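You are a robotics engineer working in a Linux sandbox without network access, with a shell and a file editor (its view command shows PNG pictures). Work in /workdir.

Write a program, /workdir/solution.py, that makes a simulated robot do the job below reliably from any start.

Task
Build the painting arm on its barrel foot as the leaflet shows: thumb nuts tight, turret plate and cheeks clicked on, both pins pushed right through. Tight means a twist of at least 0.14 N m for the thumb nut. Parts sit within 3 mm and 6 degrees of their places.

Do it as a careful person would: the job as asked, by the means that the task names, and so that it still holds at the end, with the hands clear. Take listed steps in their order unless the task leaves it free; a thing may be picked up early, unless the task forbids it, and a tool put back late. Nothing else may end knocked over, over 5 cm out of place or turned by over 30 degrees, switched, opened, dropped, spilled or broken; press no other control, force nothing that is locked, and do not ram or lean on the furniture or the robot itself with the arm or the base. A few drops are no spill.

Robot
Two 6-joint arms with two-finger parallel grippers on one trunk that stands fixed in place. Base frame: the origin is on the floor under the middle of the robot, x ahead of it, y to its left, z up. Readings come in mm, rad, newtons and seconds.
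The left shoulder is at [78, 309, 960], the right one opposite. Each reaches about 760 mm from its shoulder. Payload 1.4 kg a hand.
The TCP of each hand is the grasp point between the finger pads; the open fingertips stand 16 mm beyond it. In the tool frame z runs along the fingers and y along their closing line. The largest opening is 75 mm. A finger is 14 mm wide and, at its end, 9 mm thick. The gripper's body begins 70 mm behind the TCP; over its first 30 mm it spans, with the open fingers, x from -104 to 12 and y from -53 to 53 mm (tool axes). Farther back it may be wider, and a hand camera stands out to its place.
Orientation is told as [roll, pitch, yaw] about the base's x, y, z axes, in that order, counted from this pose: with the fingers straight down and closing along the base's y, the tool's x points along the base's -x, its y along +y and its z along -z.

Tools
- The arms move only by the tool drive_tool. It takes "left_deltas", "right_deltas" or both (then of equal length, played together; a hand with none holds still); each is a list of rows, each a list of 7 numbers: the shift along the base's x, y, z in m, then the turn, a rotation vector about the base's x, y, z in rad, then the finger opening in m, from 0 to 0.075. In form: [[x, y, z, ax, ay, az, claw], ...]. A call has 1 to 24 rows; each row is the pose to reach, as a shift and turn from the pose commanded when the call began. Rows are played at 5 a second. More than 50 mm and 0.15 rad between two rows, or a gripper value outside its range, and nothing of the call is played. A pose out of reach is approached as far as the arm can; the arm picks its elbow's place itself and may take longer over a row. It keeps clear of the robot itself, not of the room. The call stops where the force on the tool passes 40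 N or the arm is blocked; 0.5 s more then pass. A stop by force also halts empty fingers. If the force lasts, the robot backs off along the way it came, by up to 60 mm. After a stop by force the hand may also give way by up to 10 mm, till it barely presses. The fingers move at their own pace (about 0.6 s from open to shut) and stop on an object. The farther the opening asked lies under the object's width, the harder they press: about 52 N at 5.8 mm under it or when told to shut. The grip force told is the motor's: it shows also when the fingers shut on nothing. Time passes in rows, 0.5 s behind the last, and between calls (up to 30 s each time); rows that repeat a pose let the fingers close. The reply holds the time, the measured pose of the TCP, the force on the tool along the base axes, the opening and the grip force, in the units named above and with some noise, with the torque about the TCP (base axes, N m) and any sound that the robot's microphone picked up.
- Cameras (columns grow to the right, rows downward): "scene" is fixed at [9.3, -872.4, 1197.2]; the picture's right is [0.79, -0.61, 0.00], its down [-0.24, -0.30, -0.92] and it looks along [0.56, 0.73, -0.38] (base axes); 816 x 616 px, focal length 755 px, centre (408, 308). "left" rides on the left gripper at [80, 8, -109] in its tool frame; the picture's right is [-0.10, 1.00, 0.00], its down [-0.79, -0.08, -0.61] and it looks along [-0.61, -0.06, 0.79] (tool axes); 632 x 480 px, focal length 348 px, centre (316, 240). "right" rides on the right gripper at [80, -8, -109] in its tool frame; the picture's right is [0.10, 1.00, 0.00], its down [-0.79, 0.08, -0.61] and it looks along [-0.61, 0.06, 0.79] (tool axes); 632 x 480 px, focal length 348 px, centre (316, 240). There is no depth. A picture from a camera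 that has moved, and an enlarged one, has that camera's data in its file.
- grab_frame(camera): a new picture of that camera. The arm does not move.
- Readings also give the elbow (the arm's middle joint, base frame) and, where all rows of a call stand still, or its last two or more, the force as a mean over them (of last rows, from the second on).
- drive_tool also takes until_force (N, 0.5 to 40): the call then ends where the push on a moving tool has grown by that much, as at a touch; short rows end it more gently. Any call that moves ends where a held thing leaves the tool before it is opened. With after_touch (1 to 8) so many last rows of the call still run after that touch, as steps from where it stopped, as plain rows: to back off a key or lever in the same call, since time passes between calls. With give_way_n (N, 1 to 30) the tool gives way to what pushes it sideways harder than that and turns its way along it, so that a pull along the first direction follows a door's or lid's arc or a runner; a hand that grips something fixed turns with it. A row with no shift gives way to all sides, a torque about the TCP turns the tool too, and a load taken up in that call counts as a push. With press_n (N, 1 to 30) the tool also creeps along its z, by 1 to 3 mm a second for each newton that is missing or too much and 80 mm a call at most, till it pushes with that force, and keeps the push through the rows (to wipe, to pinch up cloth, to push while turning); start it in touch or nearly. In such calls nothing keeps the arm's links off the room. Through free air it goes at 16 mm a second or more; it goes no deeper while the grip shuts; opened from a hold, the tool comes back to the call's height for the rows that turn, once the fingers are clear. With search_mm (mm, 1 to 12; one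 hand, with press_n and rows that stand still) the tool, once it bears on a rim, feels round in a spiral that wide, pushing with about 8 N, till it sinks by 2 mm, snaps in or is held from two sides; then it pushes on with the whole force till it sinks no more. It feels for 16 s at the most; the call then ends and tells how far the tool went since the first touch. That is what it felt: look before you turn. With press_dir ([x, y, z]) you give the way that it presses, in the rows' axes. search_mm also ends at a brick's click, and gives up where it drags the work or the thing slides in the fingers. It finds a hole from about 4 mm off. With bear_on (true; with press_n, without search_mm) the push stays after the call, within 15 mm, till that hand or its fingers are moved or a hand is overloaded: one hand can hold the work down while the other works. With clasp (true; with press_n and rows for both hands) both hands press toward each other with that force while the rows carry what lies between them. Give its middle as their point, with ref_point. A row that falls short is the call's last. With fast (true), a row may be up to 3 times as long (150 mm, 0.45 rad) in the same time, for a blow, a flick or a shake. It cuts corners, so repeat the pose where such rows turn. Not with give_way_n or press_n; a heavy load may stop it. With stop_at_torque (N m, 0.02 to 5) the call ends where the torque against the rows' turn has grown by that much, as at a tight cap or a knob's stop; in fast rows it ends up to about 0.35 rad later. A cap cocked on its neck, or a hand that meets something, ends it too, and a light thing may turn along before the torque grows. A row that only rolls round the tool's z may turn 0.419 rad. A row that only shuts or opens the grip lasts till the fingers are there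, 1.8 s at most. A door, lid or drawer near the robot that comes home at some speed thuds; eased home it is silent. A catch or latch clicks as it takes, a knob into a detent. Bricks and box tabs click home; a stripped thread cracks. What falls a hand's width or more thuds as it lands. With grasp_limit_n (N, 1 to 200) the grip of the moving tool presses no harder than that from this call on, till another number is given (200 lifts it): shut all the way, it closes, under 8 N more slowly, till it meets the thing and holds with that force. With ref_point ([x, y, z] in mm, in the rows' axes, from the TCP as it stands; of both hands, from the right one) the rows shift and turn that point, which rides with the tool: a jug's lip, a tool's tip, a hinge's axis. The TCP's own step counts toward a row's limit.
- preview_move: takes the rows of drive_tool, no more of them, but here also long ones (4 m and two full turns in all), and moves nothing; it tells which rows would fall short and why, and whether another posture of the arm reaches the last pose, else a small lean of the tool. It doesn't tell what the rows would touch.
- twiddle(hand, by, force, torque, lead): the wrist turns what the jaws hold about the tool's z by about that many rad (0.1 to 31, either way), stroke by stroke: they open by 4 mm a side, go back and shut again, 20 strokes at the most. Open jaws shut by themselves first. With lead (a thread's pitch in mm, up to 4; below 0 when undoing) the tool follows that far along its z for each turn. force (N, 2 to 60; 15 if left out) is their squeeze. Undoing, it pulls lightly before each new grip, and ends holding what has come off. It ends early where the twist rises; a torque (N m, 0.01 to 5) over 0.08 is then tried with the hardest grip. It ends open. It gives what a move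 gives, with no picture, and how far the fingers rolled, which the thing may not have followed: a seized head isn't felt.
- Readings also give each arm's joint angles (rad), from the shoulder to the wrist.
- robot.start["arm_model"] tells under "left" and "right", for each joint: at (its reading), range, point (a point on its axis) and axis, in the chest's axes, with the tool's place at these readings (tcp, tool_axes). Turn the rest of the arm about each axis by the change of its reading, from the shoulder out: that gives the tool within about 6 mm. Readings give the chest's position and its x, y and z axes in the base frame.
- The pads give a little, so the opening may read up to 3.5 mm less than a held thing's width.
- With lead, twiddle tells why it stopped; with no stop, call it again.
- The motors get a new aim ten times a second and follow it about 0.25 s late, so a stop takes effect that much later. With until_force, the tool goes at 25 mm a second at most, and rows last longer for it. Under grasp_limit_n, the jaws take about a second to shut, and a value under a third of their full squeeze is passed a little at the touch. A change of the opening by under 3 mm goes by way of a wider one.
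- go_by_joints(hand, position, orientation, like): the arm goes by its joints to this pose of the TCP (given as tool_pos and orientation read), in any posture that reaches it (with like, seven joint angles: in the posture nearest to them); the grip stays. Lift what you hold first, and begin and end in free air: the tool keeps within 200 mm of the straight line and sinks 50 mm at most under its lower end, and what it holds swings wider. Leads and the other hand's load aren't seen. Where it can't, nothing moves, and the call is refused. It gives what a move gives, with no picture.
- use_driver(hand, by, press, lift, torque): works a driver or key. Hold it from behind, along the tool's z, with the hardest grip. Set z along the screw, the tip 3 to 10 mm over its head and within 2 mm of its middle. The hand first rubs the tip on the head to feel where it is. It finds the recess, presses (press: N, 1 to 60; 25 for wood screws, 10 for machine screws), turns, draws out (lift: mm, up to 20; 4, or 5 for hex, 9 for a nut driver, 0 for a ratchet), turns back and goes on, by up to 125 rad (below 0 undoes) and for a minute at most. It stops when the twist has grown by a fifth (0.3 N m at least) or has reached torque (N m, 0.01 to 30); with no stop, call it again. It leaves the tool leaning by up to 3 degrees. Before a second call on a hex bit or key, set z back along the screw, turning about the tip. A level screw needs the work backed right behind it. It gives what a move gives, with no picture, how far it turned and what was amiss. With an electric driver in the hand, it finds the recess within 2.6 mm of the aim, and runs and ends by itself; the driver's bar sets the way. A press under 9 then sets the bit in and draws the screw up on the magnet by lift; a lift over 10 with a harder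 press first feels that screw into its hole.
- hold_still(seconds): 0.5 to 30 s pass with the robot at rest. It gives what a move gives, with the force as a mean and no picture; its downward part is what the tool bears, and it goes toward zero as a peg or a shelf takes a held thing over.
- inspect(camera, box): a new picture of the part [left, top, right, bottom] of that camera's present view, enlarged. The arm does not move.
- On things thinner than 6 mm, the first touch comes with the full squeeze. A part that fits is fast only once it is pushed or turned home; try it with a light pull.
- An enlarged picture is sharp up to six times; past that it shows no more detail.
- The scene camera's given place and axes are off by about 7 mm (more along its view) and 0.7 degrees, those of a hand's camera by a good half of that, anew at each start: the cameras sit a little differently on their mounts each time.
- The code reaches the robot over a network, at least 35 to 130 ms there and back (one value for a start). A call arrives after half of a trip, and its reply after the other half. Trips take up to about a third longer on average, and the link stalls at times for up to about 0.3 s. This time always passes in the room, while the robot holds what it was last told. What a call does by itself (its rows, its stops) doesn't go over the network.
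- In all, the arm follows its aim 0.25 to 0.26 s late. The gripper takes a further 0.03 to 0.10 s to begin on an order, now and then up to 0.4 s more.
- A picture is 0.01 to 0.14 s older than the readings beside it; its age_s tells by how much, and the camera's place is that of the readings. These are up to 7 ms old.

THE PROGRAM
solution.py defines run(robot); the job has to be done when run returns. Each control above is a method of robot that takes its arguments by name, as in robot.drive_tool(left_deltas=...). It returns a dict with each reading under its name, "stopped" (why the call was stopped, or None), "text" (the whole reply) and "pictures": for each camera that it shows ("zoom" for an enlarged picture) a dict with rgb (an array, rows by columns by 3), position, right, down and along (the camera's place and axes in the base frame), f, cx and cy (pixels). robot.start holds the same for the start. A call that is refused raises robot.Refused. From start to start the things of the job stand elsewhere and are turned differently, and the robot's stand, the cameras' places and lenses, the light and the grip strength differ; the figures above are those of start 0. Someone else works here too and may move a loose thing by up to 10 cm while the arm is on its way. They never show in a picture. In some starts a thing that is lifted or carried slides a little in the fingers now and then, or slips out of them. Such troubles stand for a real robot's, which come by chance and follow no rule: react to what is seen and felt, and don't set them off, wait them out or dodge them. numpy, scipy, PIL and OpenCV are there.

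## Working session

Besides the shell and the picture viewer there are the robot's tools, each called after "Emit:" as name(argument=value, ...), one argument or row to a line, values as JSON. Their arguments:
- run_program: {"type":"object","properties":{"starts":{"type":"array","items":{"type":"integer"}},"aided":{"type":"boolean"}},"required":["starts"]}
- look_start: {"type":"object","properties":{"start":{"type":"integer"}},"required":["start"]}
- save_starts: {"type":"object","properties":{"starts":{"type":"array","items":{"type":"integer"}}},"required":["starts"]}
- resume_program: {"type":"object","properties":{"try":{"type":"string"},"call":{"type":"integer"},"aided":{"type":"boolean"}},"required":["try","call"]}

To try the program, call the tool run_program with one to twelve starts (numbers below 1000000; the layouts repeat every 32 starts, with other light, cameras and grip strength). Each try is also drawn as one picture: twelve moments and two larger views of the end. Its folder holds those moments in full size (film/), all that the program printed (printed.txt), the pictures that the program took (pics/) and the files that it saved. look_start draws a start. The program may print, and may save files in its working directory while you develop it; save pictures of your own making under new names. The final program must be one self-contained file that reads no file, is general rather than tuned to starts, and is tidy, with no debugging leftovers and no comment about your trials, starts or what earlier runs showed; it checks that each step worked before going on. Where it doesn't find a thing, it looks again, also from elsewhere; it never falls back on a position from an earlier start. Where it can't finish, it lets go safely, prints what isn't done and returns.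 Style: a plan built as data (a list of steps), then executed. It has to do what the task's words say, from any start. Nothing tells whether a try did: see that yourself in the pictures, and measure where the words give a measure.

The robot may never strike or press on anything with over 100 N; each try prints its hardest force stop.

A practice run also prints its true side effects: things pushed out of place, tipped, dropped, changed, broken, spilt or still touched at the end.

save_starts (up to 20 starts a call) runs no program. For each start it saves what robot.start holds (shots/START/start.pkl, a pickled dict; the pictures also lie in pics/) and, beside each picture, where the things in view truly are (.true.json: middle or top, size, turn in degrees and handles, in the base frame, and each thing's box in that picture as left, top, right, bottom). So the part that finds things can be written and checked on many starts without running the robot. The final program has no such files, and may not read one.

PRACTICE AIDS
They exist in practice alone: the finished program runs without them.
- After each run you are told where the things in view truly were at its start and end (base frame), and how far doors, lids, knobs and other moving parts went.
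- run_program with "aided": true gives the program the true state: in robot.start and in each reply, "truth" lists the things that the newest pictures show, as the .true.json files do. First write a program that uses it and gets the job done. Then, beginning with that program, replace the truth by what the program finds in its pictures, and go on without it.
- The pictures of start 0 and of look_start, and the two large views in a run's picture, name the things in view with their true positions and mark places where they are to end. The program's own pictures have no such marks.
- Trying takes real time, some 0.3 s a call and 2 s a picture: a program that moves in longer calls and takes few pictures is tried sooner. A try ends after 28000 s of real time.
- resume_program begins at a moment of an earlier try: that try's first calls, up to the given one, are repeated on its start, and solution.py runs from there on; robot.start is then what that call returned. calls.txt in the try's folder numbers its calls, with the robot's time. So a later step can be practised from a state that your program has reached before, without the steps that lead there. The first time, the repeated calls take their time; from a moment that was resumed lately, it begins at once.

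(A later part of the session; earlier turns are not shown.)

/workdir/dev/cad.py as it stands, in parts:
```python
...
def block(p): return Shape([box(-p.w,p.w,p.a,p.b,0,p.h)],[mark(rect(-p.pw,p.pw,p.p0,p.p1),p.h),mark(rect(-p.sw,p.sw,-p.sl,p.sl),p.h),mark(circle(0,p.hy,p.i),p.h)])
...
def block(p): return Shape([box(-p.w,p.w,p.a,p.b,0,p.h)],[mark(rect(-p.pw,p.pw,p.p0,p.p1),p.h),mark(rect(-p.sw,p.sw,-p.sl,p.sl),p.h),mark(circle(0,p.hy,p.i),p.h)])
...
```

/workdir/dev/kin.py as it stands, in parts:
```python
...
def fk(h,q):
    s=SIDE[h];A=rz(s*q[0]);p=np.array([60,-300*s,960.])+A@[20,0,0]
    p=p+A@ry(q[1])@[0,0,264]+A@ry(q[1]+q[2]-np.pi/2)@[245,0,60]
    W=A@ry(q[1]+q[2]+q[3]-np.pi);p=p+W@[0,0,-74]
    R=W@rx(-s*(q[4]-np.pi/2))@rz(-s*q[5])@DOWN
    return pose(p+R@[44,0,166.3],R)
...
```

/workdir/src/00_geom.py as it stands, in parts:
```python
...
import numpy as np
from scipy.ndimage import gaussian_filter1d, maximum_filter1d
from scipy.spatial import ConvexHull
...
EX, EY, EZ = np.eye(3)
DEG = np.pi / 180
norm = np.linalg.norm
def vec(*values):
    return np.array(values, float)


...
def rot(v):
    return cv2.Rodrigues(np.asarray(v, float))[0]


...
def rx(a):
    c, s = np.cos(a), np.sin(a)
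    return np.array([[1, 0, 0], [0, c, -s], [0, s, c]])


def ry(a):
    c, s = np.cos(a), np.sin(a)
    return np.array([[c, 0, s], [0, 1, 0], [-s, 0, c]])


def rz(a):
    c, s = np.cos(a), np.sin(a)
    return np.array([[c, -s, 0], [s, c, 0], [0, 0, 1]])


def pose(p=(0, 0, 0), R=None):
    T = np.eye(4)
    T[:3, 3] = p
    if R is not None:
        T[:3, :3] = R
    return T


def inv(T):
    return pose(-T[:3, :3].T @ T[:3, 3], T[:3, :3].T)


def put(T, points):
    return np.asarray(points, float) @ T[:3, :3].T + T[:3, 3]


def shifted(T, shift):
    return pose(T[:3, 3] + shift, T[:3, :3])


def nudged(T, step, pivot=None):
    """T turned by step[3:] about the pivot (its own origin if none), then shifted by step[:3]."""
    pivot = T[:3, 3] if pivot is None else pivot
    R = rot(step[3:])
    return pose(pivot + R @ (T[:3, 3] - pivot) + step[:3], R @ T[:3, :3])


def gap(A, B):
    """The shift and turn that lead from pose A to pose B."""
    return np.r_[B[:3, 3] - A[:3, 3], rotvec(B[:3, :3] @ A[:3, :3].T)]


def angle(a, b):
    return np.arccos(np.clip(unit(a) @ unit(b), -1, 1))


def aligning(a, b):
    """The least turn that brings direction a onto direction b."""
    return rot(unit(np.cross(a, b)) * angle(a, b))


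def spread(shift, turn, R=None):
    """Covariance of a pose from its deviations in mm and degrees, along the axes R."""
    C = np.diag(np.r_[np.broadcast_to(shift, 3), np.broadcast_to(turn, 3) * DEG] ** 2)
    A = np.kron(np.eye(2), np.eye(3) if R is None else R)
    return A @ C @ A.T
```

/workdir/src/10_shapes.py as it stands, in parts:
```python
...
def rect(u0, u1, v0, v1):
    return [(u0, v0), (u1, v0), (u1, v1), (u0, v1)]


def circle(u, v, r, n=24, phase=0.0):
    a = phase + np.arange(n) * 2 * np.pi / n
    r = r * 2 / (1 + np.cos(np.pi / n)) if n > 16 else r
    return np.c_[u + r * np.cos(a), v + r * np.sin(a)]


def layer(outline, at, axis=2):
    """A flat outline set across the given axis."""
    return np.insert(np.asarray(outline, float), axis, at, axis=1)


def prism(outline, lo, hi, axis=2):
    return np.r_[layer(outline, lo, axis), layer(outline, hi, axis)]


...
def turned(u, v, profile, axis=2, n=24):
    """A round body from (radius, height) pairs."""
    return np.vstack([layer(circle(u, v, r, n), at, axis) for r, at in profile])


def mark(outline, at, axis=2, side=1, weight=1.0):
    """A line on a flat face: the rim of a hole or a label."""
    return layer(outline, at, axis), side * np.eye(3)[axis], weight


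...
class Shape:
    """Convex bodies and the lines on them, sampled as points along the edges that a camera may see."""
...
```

View /workdir/view/a.png

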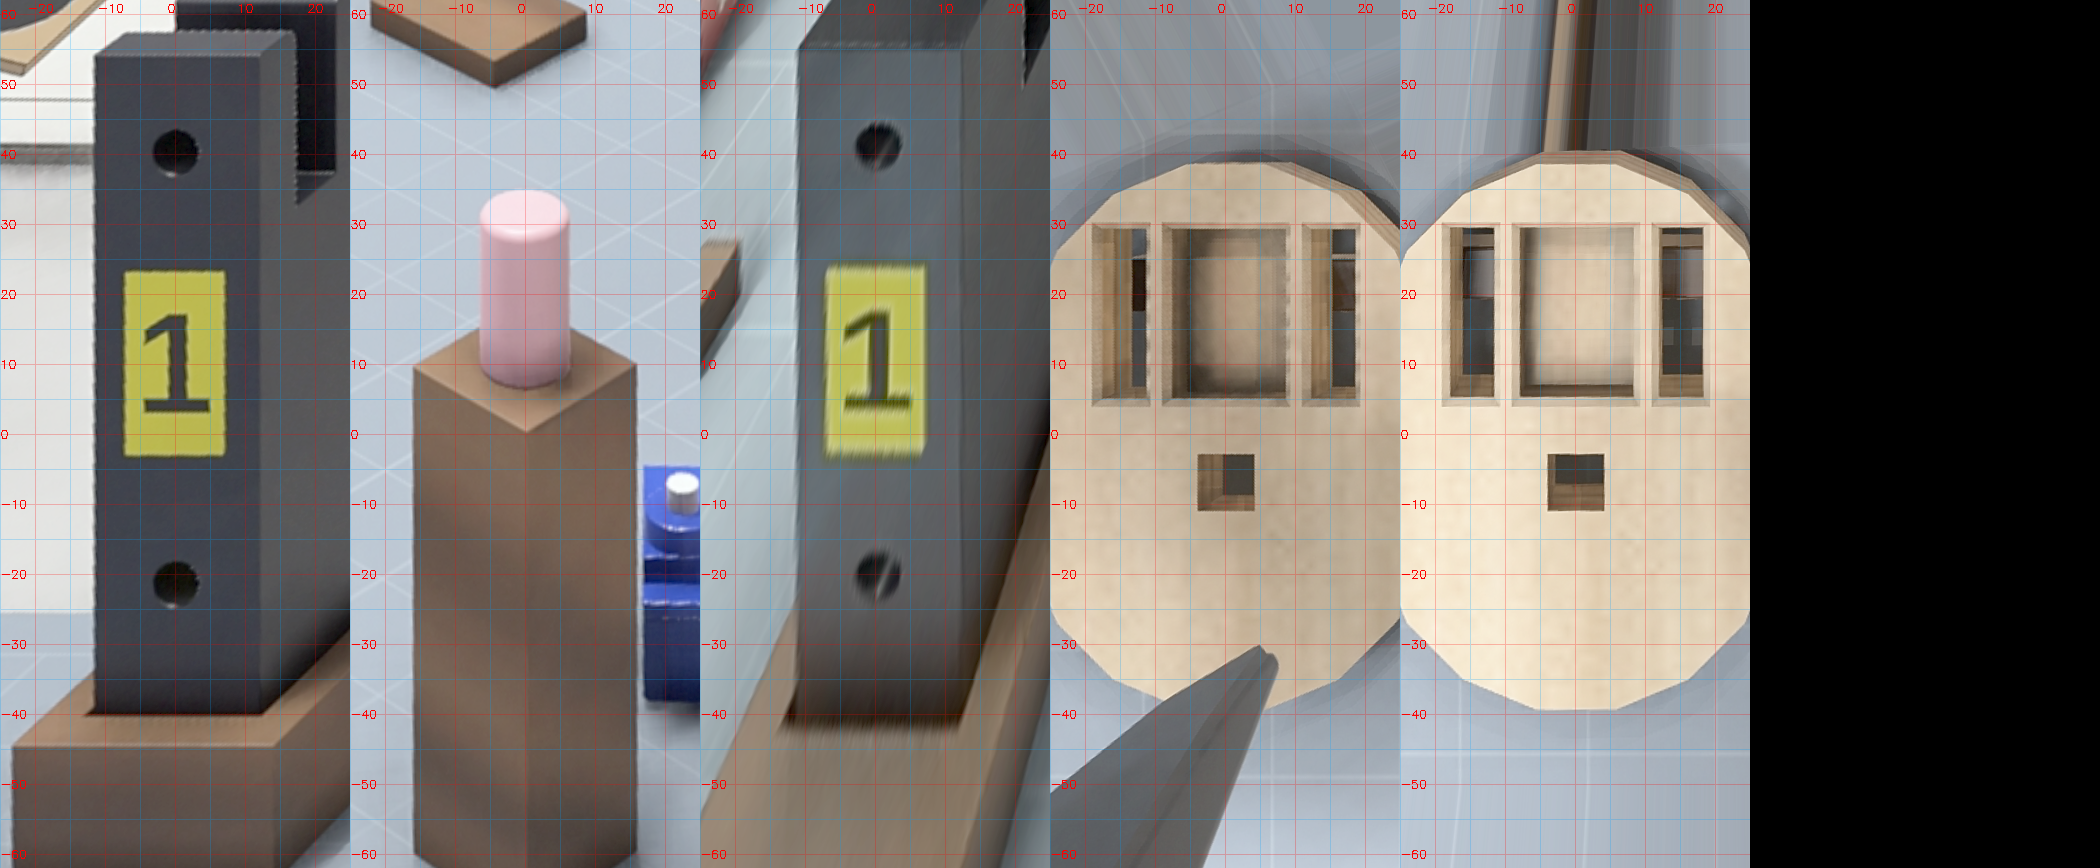

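```bash
cd /workdir; cat > src/20_kit.py <<'E'
# ---------------------------------------------------------------- the kit
# Places are in the mat's frame: its origin is on the mat under the barrel's middle, its axes lie as the
# robot's do. Each part's own frame is turned as it is in the finished arm.

TABLE = -12.0


def mirrored(body, *axes):
    bodies = [np.asarray(body, float)]
    for axis in axes:
        bodies += [b * np.where(np.arange(b.shape[1]) == axis, -1, 1) for b in bodies]
    return bodies


def through(outline, lo, hi, axis=2):
    return [mark(outline, lo, axis, -1), mark(outline, hi, axis, 1)]


def turns(count, axis=EZ):
    return [pose(R=rot(axis * 2 * np.pi * k / count)) for k in range(count)]


def either_way_up(variants, height):
    return variants + [pose((0, 0, height), rx(np.pi)) @ V for V in variants]


def across(axis, width, *points):
    """Grips as (point between the pads, closing axis, width), the better ones first."""
    return [(vec(*p), axis, width, 0.1 * k) for k, p in enumerate(points)]


def around(width, *points, count=24, axis=EZ):
    return [g for V in turns(count, axis)[:count // 2] for g in across(V[:3, 1], width, *points)]


class Kind:
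    """A sort of part: its shape, colour, grips, and the turns that leave it looking the same."""

    def __init__(self, colour, bodies, marks, grips, variants=None, step=1.0, tinted=slice(None)):
        self.colour, self.grips, self.variants = colour, grips, variants or turns(1)
        self.shape = Shape(bodies, marks, step)
        self.tinted = self.shape.solids[tinted]
        volumes = [ConvexHull(s.corners).volume for s in self.shape.solids]
        self.middle = np.average([s.corners.mean(0) for s in self.shape.solids], 0, volumes)
        self.rests = self.resting_poses()

    def resting_poses(self):
        """The ways it can lie on a level at z = 0, each with the lean that would tip it."""
        hull, rests, downs = ConvexHull(self.shape.corners), [], []
        for plane in np.unique(hull.equations.round(3) + 0.0, axis=0):
            T = pose(R=aligning(plane[:3], -EZ) if plane[2] < 0.999 else rx(np.pi))
            corners = put(T, self.shape.corners) - put(T, self.middle)
            height = -corners[:, 2].min()
            foot = corners[corners[:, 2] < 0.3 - height, :2]
            lean = np.arctan2(-ConvexHull(foot, qhull_options="QJ").equations[:, 2].max(), height)
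            if lean > 4 * DEG and not any(angle(V[:3, :3] @ plane[:3], d) < 0.14 for d in downs for V in self.variants):
                downs.append(plane[:3])
                rests.append((shifted(T, height * EZ - put(T, self.middle)), lean))
        return rests


def pin(colour, length):
    head = prism(circle(0, 0, 7.55, 8, np.pi / 8), -12, 0, 0)
    shaft = turned(0, 0, [(3, 0), (3, length - 2.4), (1.4, length)], 0)
    grips = around(14, (-7, 0, 0), (-9, 0, 0), (-11, 0, 0), count=8, axis=EX)
    return Kind(colour, [head, shaft], [], grips, turns(8, EX), 0.8, slice(1))


def forearm():
    def bar(*outline):
        return prism(outline, -3.85, 3.85, 0)

    bodies = [box(-9.85, 9.85, 16.1, 57.7, -16.7, 11.9), bar(*rect(-12.35, 12.35, -11.8, 10.1)),
              bar((12.35, 10.1), (16.1, 10.1), (16.1, -16.7), (13.4, -16.7), (12.35, -15.7)),
              bar((-12.35, 10.1), (-16.9, 10.1), (-51.9, 8.3), (-51.9, -13.1), (-16.9, -16.7), (-13.4, -16.7),
                  (-12.35, -15.7)),
              bar((-51.9, 2.1), (-93.8, 2.1), (-93.8, -8.7), (-51.9, -13.1)),
              bar((-89.85, 2.1), (-77.95, 2.1), (-77.95, 20.5), (-79, 21.6), (-88.8, 21.6), (-89.85, 20.5))]
    marks = through(circle(0, 0, 3.25), -3.85, 3.85, 0) + through(rect(22, 52.2, -8.9, 5.3), -9.85, 9.85, 0)
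    grips = (across(EX, 20, (0, 26, 3), (0, 37, 0), (0, 48, 0)) + across(EX, 8, (0, -26, 2), (0, -40, 0))
             + across(EZ, 28.6, (0, 26, -2.4), (0, 37, -2.4), (0, 48, -2.4), (3, 30, -2.4), (-3, 30, -2.4))
             + across(EZ, 22, (0, 0, -0.85)))
    return Kind("red", bodies, marks, grips, tinted=slice(1))


SERVO = Kind(
    "red",
    [box(-9.85, 9.85, -9.9, 29.9, 30.4, 39.1), box(-9.85, 9.85, -16.9, 36.9, 28, 30.4),
     box(-9.85, 9.85, -9.9, 29.9, 0, 28), turned(0, 0, [(5.5, 39.1), (5.5, 50.9)]),
     np.r_[box(-3.85, 3.85, -3.85, 3.85, 50.9, 58.2), layer(rect(-2.65, 2.65, -2.65, 2.65), 59.8)]],
    through(rect(-5.2, 24.9, 6.6, 20.9), -9.85, 9.85, 0),
    across(EX, 20, (0, 12, 35), (0, 12, 37), (0, 22, 35), (0, 0, 35), (0, 10, 24)) + across(EY, 40, (0, 10, 18)),
    tinted=slice(2))
BATTERY = Kind(
    "orange", [box(-13, 13, -8.45, 8.45, 0, 45.9), *mirrored(turned(6.4, 0, [(2.95, 45.9), (2.95, 48.3)]), 0)],
    [mark(rect(-10, 10, 23.3, 35), s * 8.45, 1, s, 0.4) for s in (1, -1)],
    across(EX, 26, (0, 0, 36), (0, 0, 40), (0, 0, 28)) + across(EY, 17, (0, 0, 36), (0, 0, 40), (0, 0, 28)),
    turns(2), tinted=slice(1))
SPACER = Kind("white", [turned(0, 0, [(7.45, 0), (7.45, 11.9)])], through(circle(0, 0, 3.35), 0, 11.9),
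              around(15, (0, 0, 8), (0, 0, 4)), either_way_up(turns(24), 11.9), 0.7)
BRIDGE = Kind(
    "white", [prism(np.vstack(mirrored([(52.95, 11.9), (45, 19.9)], 0, 1)), 0, 4.9)],
    [m for x, r in ((-42, 3.6), (0, 6.4), (42, 3.6)) for m in through(circle(x, 0, r), 0, 4.9)],
    across(EY, 40, *[(s * x, 0, z) for x in (23, 28, 34) for z in (2.5, 5) for s in (1, -1)]),
    either_way_up(turns(2), 4.9))
NUT = Kind("brass", [turned(0, 0, [(9.65, 3), (9.65, 13)]), turned(0, 0, [(7.5, 0), (7.5, 3)])],
           through(circle(0, 0, 3.35), 0, 13), around(19.5, (0, 0, 8.5), (0, 0, 10)), turns(24), 0.8)
RING = Kind("green", [turned(0, 0, [(21.9, 0), (21.9, 5.9)], n=32)], through(circle(0, 0, 6.05), 0, 5.9),
            around(44, (0, 0, 4.5), (0, 0, 1.5)), either_way_up(turns(24), 5.9))
TURRET = Kind(
    "wood",
    [prism(np.vstack(mirrored([(28.5, -9.7), (24.2, -20.15), (16.1, -28.2), (5.7, -32.5), (28.5, 22.6),
                               (24.2, 33.05), (16.1, 41.15), (5.7, 45.5)], 0)), 0, 9.9)],
    [*through(rect(-4.05, 4.05, -4.05, 4.05), 0, 9.9), mark(rect(-8.4, 8.4, 12.1, 36.9), 9.9, weight=0.5),
     *[mark(slot, 9.9, weight=0.5) for slot in mirrored(rect(11.8, 18.4, 12.1, 36.9), 0)]],
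    across(EX, 57, (0, 19, 6), (0, 21, 6), (0, 19, 9), (0, 6, 6)))
CHEEK = Kind(
    "dark", [prism(np.vstack(mirrored([(17.95, 9.9), (17.95, 31.9), (8.9, 53.9)], 0)), -2.9, 2.9, 0),
             box(-2.9, 2.9, -12, 12, 0, 9.9)],
    through(circle(0, 41.8, 3.35), -2.9, 2.9, 0),
    across(EY, 36, (0, 0, 23), (0, 0, 27)) + across(EX, 6, (0, 0, 44), (0, 0, 48)), turns(2))
LINK = Kind(
    "dark", [box(-11.8, 11.8, -11.8, 11.8, 6, 88), box(-8, 8, -11.8, 11.8, 0, 6),
             *mirrored(prism([(4.25, 88), (11.8, 88), (11.8, 114), (5.1, 114), (4.25, 113)], -11.8, 11.8, 1), 0)],
    [m for o in (circle(0, 38.2, 3.25), circle(0, 100.2, 3.25), rect(-7.2, 7.2, 56.8, 83.3))
     for m in through(o, -11.8, 11.8, 0)],
    across(EY, 24, (0, 0, 98), (0, 0, 106), (0, 0, 78)) + across(EX, 24, (0, 0, 98), (0, 0, 106), (0, 0, 78)),
    turns(2))
SHOULDER_PIN, ELBOW_PIN, FOREARM = pin("yellow", 44), pin("white", 32), forearm()
BLOCK = Kind(
    "wood", [box(-15.95, 15.95, -26.95, 28.95, 0, 21.8)],
    [mark(rect(-12.1, 12.1, 11.6, 24.5), 21.8), *through(rect(-4.2, 4.2, -6.2, 6.2), 0, 21.8),
     *through(circle(0, -18, 4.2), 0, 21.8)],
    across(EX, 32, (0, 0, 12), (0, 0, 16), (0, -12, 13), (0, 12, 13), (0, 0, 7))
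    + across(EY, 56, (0, 1, 15), (0, 1, 11), (5, 1, 13), (-5, 1, 13), (10, 1, 13), (-10, 1, 13))
    + across(EZ, 22, (0, -9, 11), (8, -9, 11), (-8, -9, 11)))
WRIST_SERVO = Kind(
    "blue", [box(-11.35, 11.35, -6, 6, 0, 22.4), box(-15.8, 15.8, -6, 6, 16, 18.2),
             turned(5.55, 0, [(5.8, 22.4), (5.8, 26.5)]), turned(5.55, 0, [(2.4, 26.5), (2.4, 29.9)])],
    [], across(EY, 12, (1, 0, 20), (1, 0, 22), (0, 0, 14)) + across(EX, 22.7, (0, 0, 9), (0, 0, 6)),
    step=0.7, tinted=slice(3))
BRUSH = Kind("pink", [turned(0, 0, [(6.45, 0), (6.45, 21.9)]), turned(0, 0, [(3.5, 0), (3.5, -60), (1, -68)])], [],
             around(13, (0, 0, 13), (0, 0, 16)), turns(24), tinted=slice(1))

BARREL = Shape(
    [turned(0, 0, zip((54, 57.4, 59.5, 59, 55.7), np.linspace(6, 46, 5)), n=64),
     *mirrored(turned(42, 0, [(2.95, 46), (2.95, 74.5), (2, 76.2)]), 0), box(-62, 62, -62, 62, 0, 5.9)],
    [mark(rect(-11.55, 11.55, -11.5, 31.5), 46), mark(rect(-14.5, 14.5, -43.4, -23.8), 46)], 1.5)
MAT = Shape(
    [box(-179.8, 119.8, -359.8, 319.8, TABLE, 0), *mirrored(box(46.6, 70.2, 62.3, 70.2, 0, 7.8), 0, 1),
     *mirrored(box(62.3, 70.2, 46.6, 62.3, 0, 7.8), 0, 1), box(61.6, 98.4, -338.4, -301.6, 0, 19.6),
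     box(-91.4, -68.6, -321.4, -298.6, 0, 69.8), box(67.1, 92.9, -159.7, -126.1, 0, 5.6),
     box(67.1, 92.9, -254, -246, 0, 12.3), *[box(x - 9.5, x + 9.5, 261.4, 298.6, 0, 10.5) for x in (-5, 70)]],
    step=2.5)
STANDS = Shape(
    [box(-140, -132, y - 4, y + 4, 0, 8) for y in (-130, -190)]
    + [box(-98, -90, -137, -123, 0, 15), box(-110, -102, -197, -183, 0, 15), box(-65, -5, 115, 135, 0, 8),
       box(-42, -18, 193, 217, 0, 8), box(52, 88, 160, 214, 0, 8)], step=2.5)
CLOTH = Shape([np.r_[layer(rect(160, 420, 280, 580), TABLE), layer(rect(200, 380, 350, 540), 130)]], step=12)
E
cat > src/25_arm.py <<'E'
# ---------------------------------------------------------------- the arms

SIDES = {"right": 1, "left": -1}
DOWN = np.diag([-1.0, 1, -1])
LOW = vec(-2.583, -1.536, 0.035, -1.536, 0.035, -2.059)
HIGH = vec(3.019, 2.059, 3.054, 1.536, 3.107, 2.059)
WRIST_TO_TCP = vec(44, 0, 166.3)
WIDEST = 75.0
FINGER_SECTIONS = [(16, -5.1, 0, 2.95), (1, -18.3, 0, 5.3), (-14, -32.3, 1, 8.4), (-29, -44.8, 1.75, 15.2),
                   (-42, -62.8, 3.1, 20.1), (-49, -96, 3, 24), (-62, -96, 3, 25)]


def finger(side, bulky):
    """One finger with its pad at y = 0, as it looks or with the room that its tip needs."""
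    layers = [layer(rect(back, 6.1, side * inner, side * outer), z) for z, back, inner, outer in FINGER_SECTIONS]
    bodies = [np.r_[a, b] for a, b in zip(layers, layers[1:])]
    return Shape(bodies + [box(-7, 7, 0, side * 9, -16, 16)], step=2) if bulky else Shape(bodies)


FINGERS = {(side, bulky): finger(side, bulky) for side in (1, -1) for bulky in (False, True)}
PALM = Shape([box(-100, 10, -42, 42, -92, -58), turned(-44, 0, [(29, -92), (29, -192)], n=10),
              box(-94, -70, -18, 18, -112, -92)], step=8)
LENS = Shape([box(73, 104, -22, 22, -137, -106), box(0, 73, -13, 13, -128, -116)], step=8)
LIMBS = [Shape([box(-42, 42, -45, 45, -45, 305)], step=15),
         Shape([np.r_[box(-45, 45, -42, 42, -40, 85), box(200, 282, -42, 42, 22, 96)]], step=15),
         Shape([box(-32, 68, -32, 32, -30, 108)], step=10)]
PLATFORM = Shape([box(-62, 152, -500, 500, -140, -66)], step=25)


def fingers_at(T, opening, bulky=False):
    return [(FINGERS[side, bulky], T @ pose((0, side * opening / 2, 0))) for side in (1, -1)]


def limb_poses(side, q):
    """Upper arm, forearm, wrist and tool for these joint angles, from the chest."""
    A = rz(side * q[0])
    upper = pose(vec(60, -300 * side, 0) + 20 * A[:, 0], A @ ry(q[1]))
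    fore = pose(put(upper, (0, 0, 264)), A @ ry(q[1] + q[2] - np.pi / 2))
    W = A @ ry(q[1] + q[2] + q[3] - np.pi)
    wrist = pose(put(fore, (245, 0, 60)) - 74 * W[:, 2], W)
    R = W @ rx(-side * (q[4] - np.pi / 2)) @ rz(-side * q[5]) @ DOWN
    return upper, fore, wrist, pose(wrist[:3, 3] + R @ WRIST_TO_TCP, R)


def joint_axes(side, q):
    """A point on each joint's axis, its direction, and the torque (N m) that the arm's weight puts on it."""
    upper, fore, wrist, tool = limb_poses(side, q)
    points = np.array([(60, -300 * side, 0), upper[:3, 3], fore[:3, 3], put(wrist, (0, 0, 74)), *[wrist[:3, 3]] * 2])
    axes = np.array([side * EZ, *[upper[:3, 1]] * 3, -side * wrist[:3, 0], side * tool[:3, 2]])
    centres = np.r_[(points[1:4] + points[2:5]) / 2, [points[4] + 70 * tool[:3, 2]]]
    borne = vec(1.5, 1.0, 0.5, 0.9) * (vec(1, 2, 3, 5) >= np.arange(6)[:, None])
    levers = (borne[..., None] * (centres - points[:, None])).sum(1)
    return points, axes, 9.81e-3 * (np.cross(levers, -EZ) * axes).sum(1)


def joints_for(side, T):
    """The joint angles for tool poses (..., 4, 4) from the chest; nan where there are none."""
    R = T[..., :3, :3]
    w = T[..., :3, 3] - R @ WRIST_TO_TCP - (60, -300 * side, 0)
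    bearing = np.arctan2(w[..., 1], w[..., 0])
    c, s, U = np.cos(bearing)[..., None], np.sin(bearing)[..., None], R * (-1, 1, -1)
    ahead, left, up = c * U[..., 0, :] + s * U[..., 1, :], c * U[..., 1, :] - s * U[..., 0, :], U[..., 2, :]
    pitch = np.arctan2(ahead[..., 2], up[..., 2])
    front = np.cos(pitch)[..., None] * ahead - np.sin(pitch)[..., None] * up
    r, z = np.hypot(w[..., 0], w[..., 1]) - 20 + 74 * np.sin(pitch), w[..., 2] + 74 * np.cos(pitch)
    forearm_length = np.hypot(245, 60)
    cos = (r * r + z * z - 264 ** 2 - forearm_length ** 2) / (2 * 264 * forearm_length)
    bend = np.where(np.abs(cos) < 0.99, np.arccos(cos.clip(-1, 1)), np.nan)
    shoulder = np.arctan2(r, z) - np.arctan2(forearm_length * np.sin(bend), 264 + forearm_length * cos)
    elbow = bend + np.arctan2(60, 245)
    return np.stack([side * bearing, shoulder, elbow, np.pi + pitch - shoulder - elbow,
                     np.pi / 2 + side * np.arcsin(left[..., 2].clip(-1, 1)),
                     side * np.arctan2(front[..., 1], front[..., 0])], -1)


def leeway(q):
    """How far the nearest joint is from its end."""
    return np.nan_to_num(np.minimum(q - LOW, HIGH - q).min(-1), nan=-1.0)


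class Arm:
    """One arm: where its tool truly is for given joint readings, learned from its camera's pictures.

    The errors are a Kalman filter's state: joint offsets, sag under the arm's weight, the shoulder's place,
    the camera's mount, a local rest that changes slowly with the posture, and the encoders' rounding.
    """
    OFFSET, SAG, BASE, MOUNT, LOCAL, ROUNDING = (slice(k, k + 6) for k in range(0, 36, 6))
    LOCAL_SPREAD, ROUNDING_SPREAD = spread(0.7, 0.12), np.eye(6) * 0.0007 ** 2

    def __init__(self, hand, chest, mount):
        self.hand, self.side, self.chest, self.mount = hand, SIDES[hand], chest, mount
        self.errors = np.zeros(36)
        self.errors[self.SAG] = (0, 0.0008, 0.002, 0.009, 0.025, 0)
        self.cov = block_diag(np.diag((vec(0.6, 0.8, 1.0, 2, 2, 2) * DEG) ** 2),
                              np.diag(vec(0, 0.0006, 0.003, 0.005, 0.01, 0) ** 2), spread(7, 0.5),
                              spread(1.5, 0.4), self.LOCAL_SPREAD, self.ROUNDING_SPREAD)
        self.q = self.aim = None
        self.opening = self.width = WIDEST
        self.load = None

    def take(self, reply):
        """Takes in the readings of a reply."""
        q = np.delete(reply[self.hand + "_joint angles"], 2)
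        self.read = pose(reply[self.hand + "_tool_pos"],
                         Rotation.from_euler("xyz", reply[self.hand + "_orientation"]).as_matrix() @ DOWN)
        self.width = reply[self.hand + "_width"]
        self.force = vec(*reply.get(self.hand + "_mean force", reply[self.hand + "_force"]))
        self.torque = vec(*reply[self.hand + "_wrist_torque"])
        if self.q is not None and (q != self.q).any():
            kept = np.ones(36)
            kept[self.LOCAL], kept[self.ROUNDING] = np.exp(-norm(q - self.q) / 0.5), 0
            self.errors *= kept
            self.cov *= np.outer(kept, kept)
            self.cov[self.LOCAL, self.LOCAL] += (1 - kept[self.LOCAL][0] ** 2) * self.LOCAL_SPREAD
            self.cov[self.ROUNDING, self.ROUNDING] += self.ROUNDING_SPREAD
        self.q = q

    def true_angles(self, q):
        e = self.errors
        return q + e[self.OFFSET] + e[self.ROUNDING] + e[self.SAG] * joint_axes(self.side, q)[2]

    def base(self):
        return nudged(self.chest, self.errors[self.BASE], put(self.chest, (60, -300 * self.side, 0)))

    def tool(self, q=None):
        """The tool's true pose on the mat for these readings (the present ones if none)."""
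        T = self.base() @ limb_poses(self.side, self.true_angles(self.q if q is None else q))[3]
        return nudged(T @ nudged(pose(), self.errors[self.MOUNT]), self.errors[self.LOCAL])

    def slopes(self, pivot):
        """How the tool's pose, about the pivot, changes with the errors."""
        def rigid(R, about):
            return np.block([[R, np.cross(R.T, pivot - about).T], [np.zeros((3, 3)), R]])

        points, axes, torques = joint_axes(self.side, self.true_angles(self.q))
        base, T = self.base(), self.tool()
        points, axes = put(base, points), axes @ base[:3, :3].T
        J = np.r_[np.cross(axes, pivot - points).T, axes.T]
        return np.c_[J, J * torques, rigid(np.eye(3), points[0]), rigid(T[:3, :3], T[:3, 3]),
                     rigid(np.eye(3), T[:3, 3]), J]

    def camera(self):
        """The camera's pose and its covariance."""
        T = self.tool() @ self.mount
        H = self.slopes(T[:3, 3])
        return T, H @ self.cov @ H.T

    def learn(self, seen, cov):
        """Takes in a measured pose of the camera."""
        before, H = self.errors.copy(), self.slopes(seen[:3, 3])
        gain = self.cov @ H.T @ np.linalg.inv(H @ self.cov @ H.T + cov)
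        for _ in range(3):
            self.errors = before + gain @ (gap(self.tool() @ self.mount, seen) + H @ (self.errors - before))
        self.cov = self.cov - gain @ H @ self.cov
        self.cov = (self.cov + self.cov.T) / 2

    def rough_joints(self, T):
        """Joint readings for many true tool poses, good enough to plan with."""
        return joints_for(self.side, inv(self.base()) @ T) - (self.true_angles(UPRIGHT) - UPRIGHT)

    def joints(self, T):
        """The joint readings at which the tool truly has this pose; nan if there are none."""
        q = self.rough_joints(T)
        for _ in range(2):
            if leeway(q) > -0.5:
                q = q + self.rough_joints(T) - self.rough_joints(self.tool(q))
        return q

    def bodies(self, q=None, opening=None, bulky=False):
        """The arm as (shape, pose) bodies: two fingers, palm, lens, then the limbs from the wrist back."""
        q = self.q if q is None else q
        T, base = self.tool(q), self.base()
        limbs = [(shape, base @ P) for shape, P in zip(LIMBS, limb_poses(self.side, self.true_angles(q)))]
        return [*fingers_at(T, self.width if opening is None else opening, bulky), (PALM, T), (LENS, T), *limbs[::-1]]


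UPRIGHT = vec(0, 0.7, 1.1, 1.3, np.pi / 2, 0)
E
sed -i 's/^from scipy.ndimage import/from scipy.linalg import block_diag\nfrom scipy.ndimage import/' src/00_geom.py
cat > /tmp/o.py <<'E'
import sys,time;sys.path.insert(0,'dev');t0=time.time()
from lib import *
print(time.time()-t0)
import kin
for n,k in list(globals().items()):
    if isinstance(k,Kind): print(n,k.middle,len(k.shape.points),len(k.shape.skin),[((T[:3,:3].T@-EZ).round(2).tolist(),round(l/DEG)) for T,l in k.rests])
for h in SIDES:
    q=vec(.3,.5,1.2,1.1,1.3,.7);T=limb_poses(SIDES[h],q)[3];print(abs(shifted(T,[0,0,960])-kin.fk(h,q)).max(),joints_for(SIDES[h],T))
E
python /tmp/o.py
```

```text
2.0865073204040527
SERVO [-0.    9.51 21.17] 1244 348 [([-1.0, 0.0, -0.0], 61), ([0.0, -0.97, -0.24], 22), ([0.0, -0.91, 0.43], 6), ([0.0, 0.0, -1.0], 25), ([0.0, 0.61, 0.8], 11), ([0.0, 0.97, -0.24], 22), ([1.0, 0.0, -0.0], 61)]
BATTERY [-0.   -0.   23.11] 676 184 [([-1.0, 0.0, -0.0], 33), ([0.0, -1.0, -0.0], 57), ([0.0, 0.0, -1.0], 20), ([0.0, -0.0, 1.0], 7)]
SPACER [-0.   -0.    5.95] 600 96 [([-0.99, -0.13, -0.0], 7), ([0.0, 0.0, -1.0], 51)]
BRIDGE [0.   0.   2.45] 776 264 [([0.0, -1.0, -0.0], 7), ([0.0, 0.0, -1.0], 83)]
NUT [-0. -0.  7.] 672 144 [([-0.99, -0.13, -0.0], 7), ([-0.81, -0.11, -0.58], 6), ([0.0, 0.0, -1.0], 47), ([0.0, -0.0, 1.0], 58)]
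RING [-0.   -0.    2.95] 544 152 [([-1.0, -0.1, -0.0], 6), ([0.0, 0.0, -1.0], 82)]
TURRET [-0.    6.47  4.95] 872 284 [([-1.0, 0.0, -0.0], 10), ([0.0, -1.0, -0.0], 7), ([0.0, 0.0, -1.0], 80), ([0.0, -0.0, 1.0], 80), ([0.0, 1.0, -0.0], 7), ([1.0, 0.0, -0.0], 10)]
CHEEK [ 0.   -0.   27.94] 440 146 [([-1.0, 0.0, -0.0], 81), ([0.0, -1.0, -0.0], 9), ([0.0, -0.92, 0.38], 9), ([0.0, 0.0, -1.0], 6), ([0.0, -0.0, 1.0], 6)]
LINK [ 0.   -0.   54.38] 1244 398 [([-1.0, 0.0, -0.0], 45), ([0.0, -1.0, -0.0], 45), ([0.0, 0.0, -1.0], 8), ([0.0, -0.0, 1.0], 11)]
SHOULDER_PIN [ 7.29 -0.    0.  ] 1648 182 [([-1.0, 0.0, -0.0], 20), ([0.1, -1.0, -0.0], 22)]
ELBOW_PIN [ 2.25 -0.    0.  ] 1288 150 [([-1.0, 0.0, -0.0], 26), ([0.13, -0.99, 0.0], 22)]
FOREARM [-0.    5.61 -2.21] 1354 416 [([-1.0, -0.05, -0.0], 50), ([0.0, 0.0, -1.0], 28), ([0.0, 0.07, 1.0], 23), ([0.0, 1.0, -0.0], 11), ([1.0, -0.05, -0.0], 50)]
BLOCK [ 0.   1.  10.9] 642 204 [([-1.0, 0.0, -0.0], 34), ([0.0, -1.0, -0.0], 21), ([0.0, 0.0, -1.0], 56), ([0.0, -0.0, 1.0], 56), ([0.0, 1.0, -0.0], 21), ([1.0, 0.0, -0.0], 34)]
WRIST_SERVO [ 0.37 -0.   12.77] 843 141 [([-0.96, 0.0, -0.27], 22), ([-0.46, 0.0, 0.89], 16), ([0.0, -1.0, -0.0], 64), ([0.0, 0.0, -1.0], 25), ([0.0, 1.0, -0.0], 64), ([0.88, 0.0, 0.47], 9), ([0.96, 0.0, -0.27], 23)]
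BRUSH [ -0.    -0.   -13.77] 2328 310 [([-0.99, -0.13, -0.05], 9), ([0.0, -0.0, 1.0], 10)]
2.2737367544323206e-13 [0.3 0.5 1.2 1.1 1.3 0.7]
2.2737367544323206e-13 [0.3 0.5 1.2 1.1 1.3 0.7]
```

```bash
cd /workdir; ls; ls src dev; wc -l src/*.py
```

```text
dev
pics
runs
shots
solution.py
src
start0
view
dev:
__pycache__
cad.py
cam.py
dims.json
err.pkl
err.py
fitcad.py
fitfinger.py
g1.py
g2.py
g3.py
hb.py
kin.py
lib.py
loc0.py
loc1.py
loc2.py
ortho.py
scenes.pkl
sheet.py
show.py
truth.py

src:
00_geom.py
10_shapes.py
20_kit.py
25_arm.py
30_vision.py
35_locate.py
   95 src/00_geom.py
  141 src/10_shapes.py
  159 src/20_kit.py
  177 src/25_arm.py
  192 src/30_vision.py
  105 src/35_locate.py
  869 total
```

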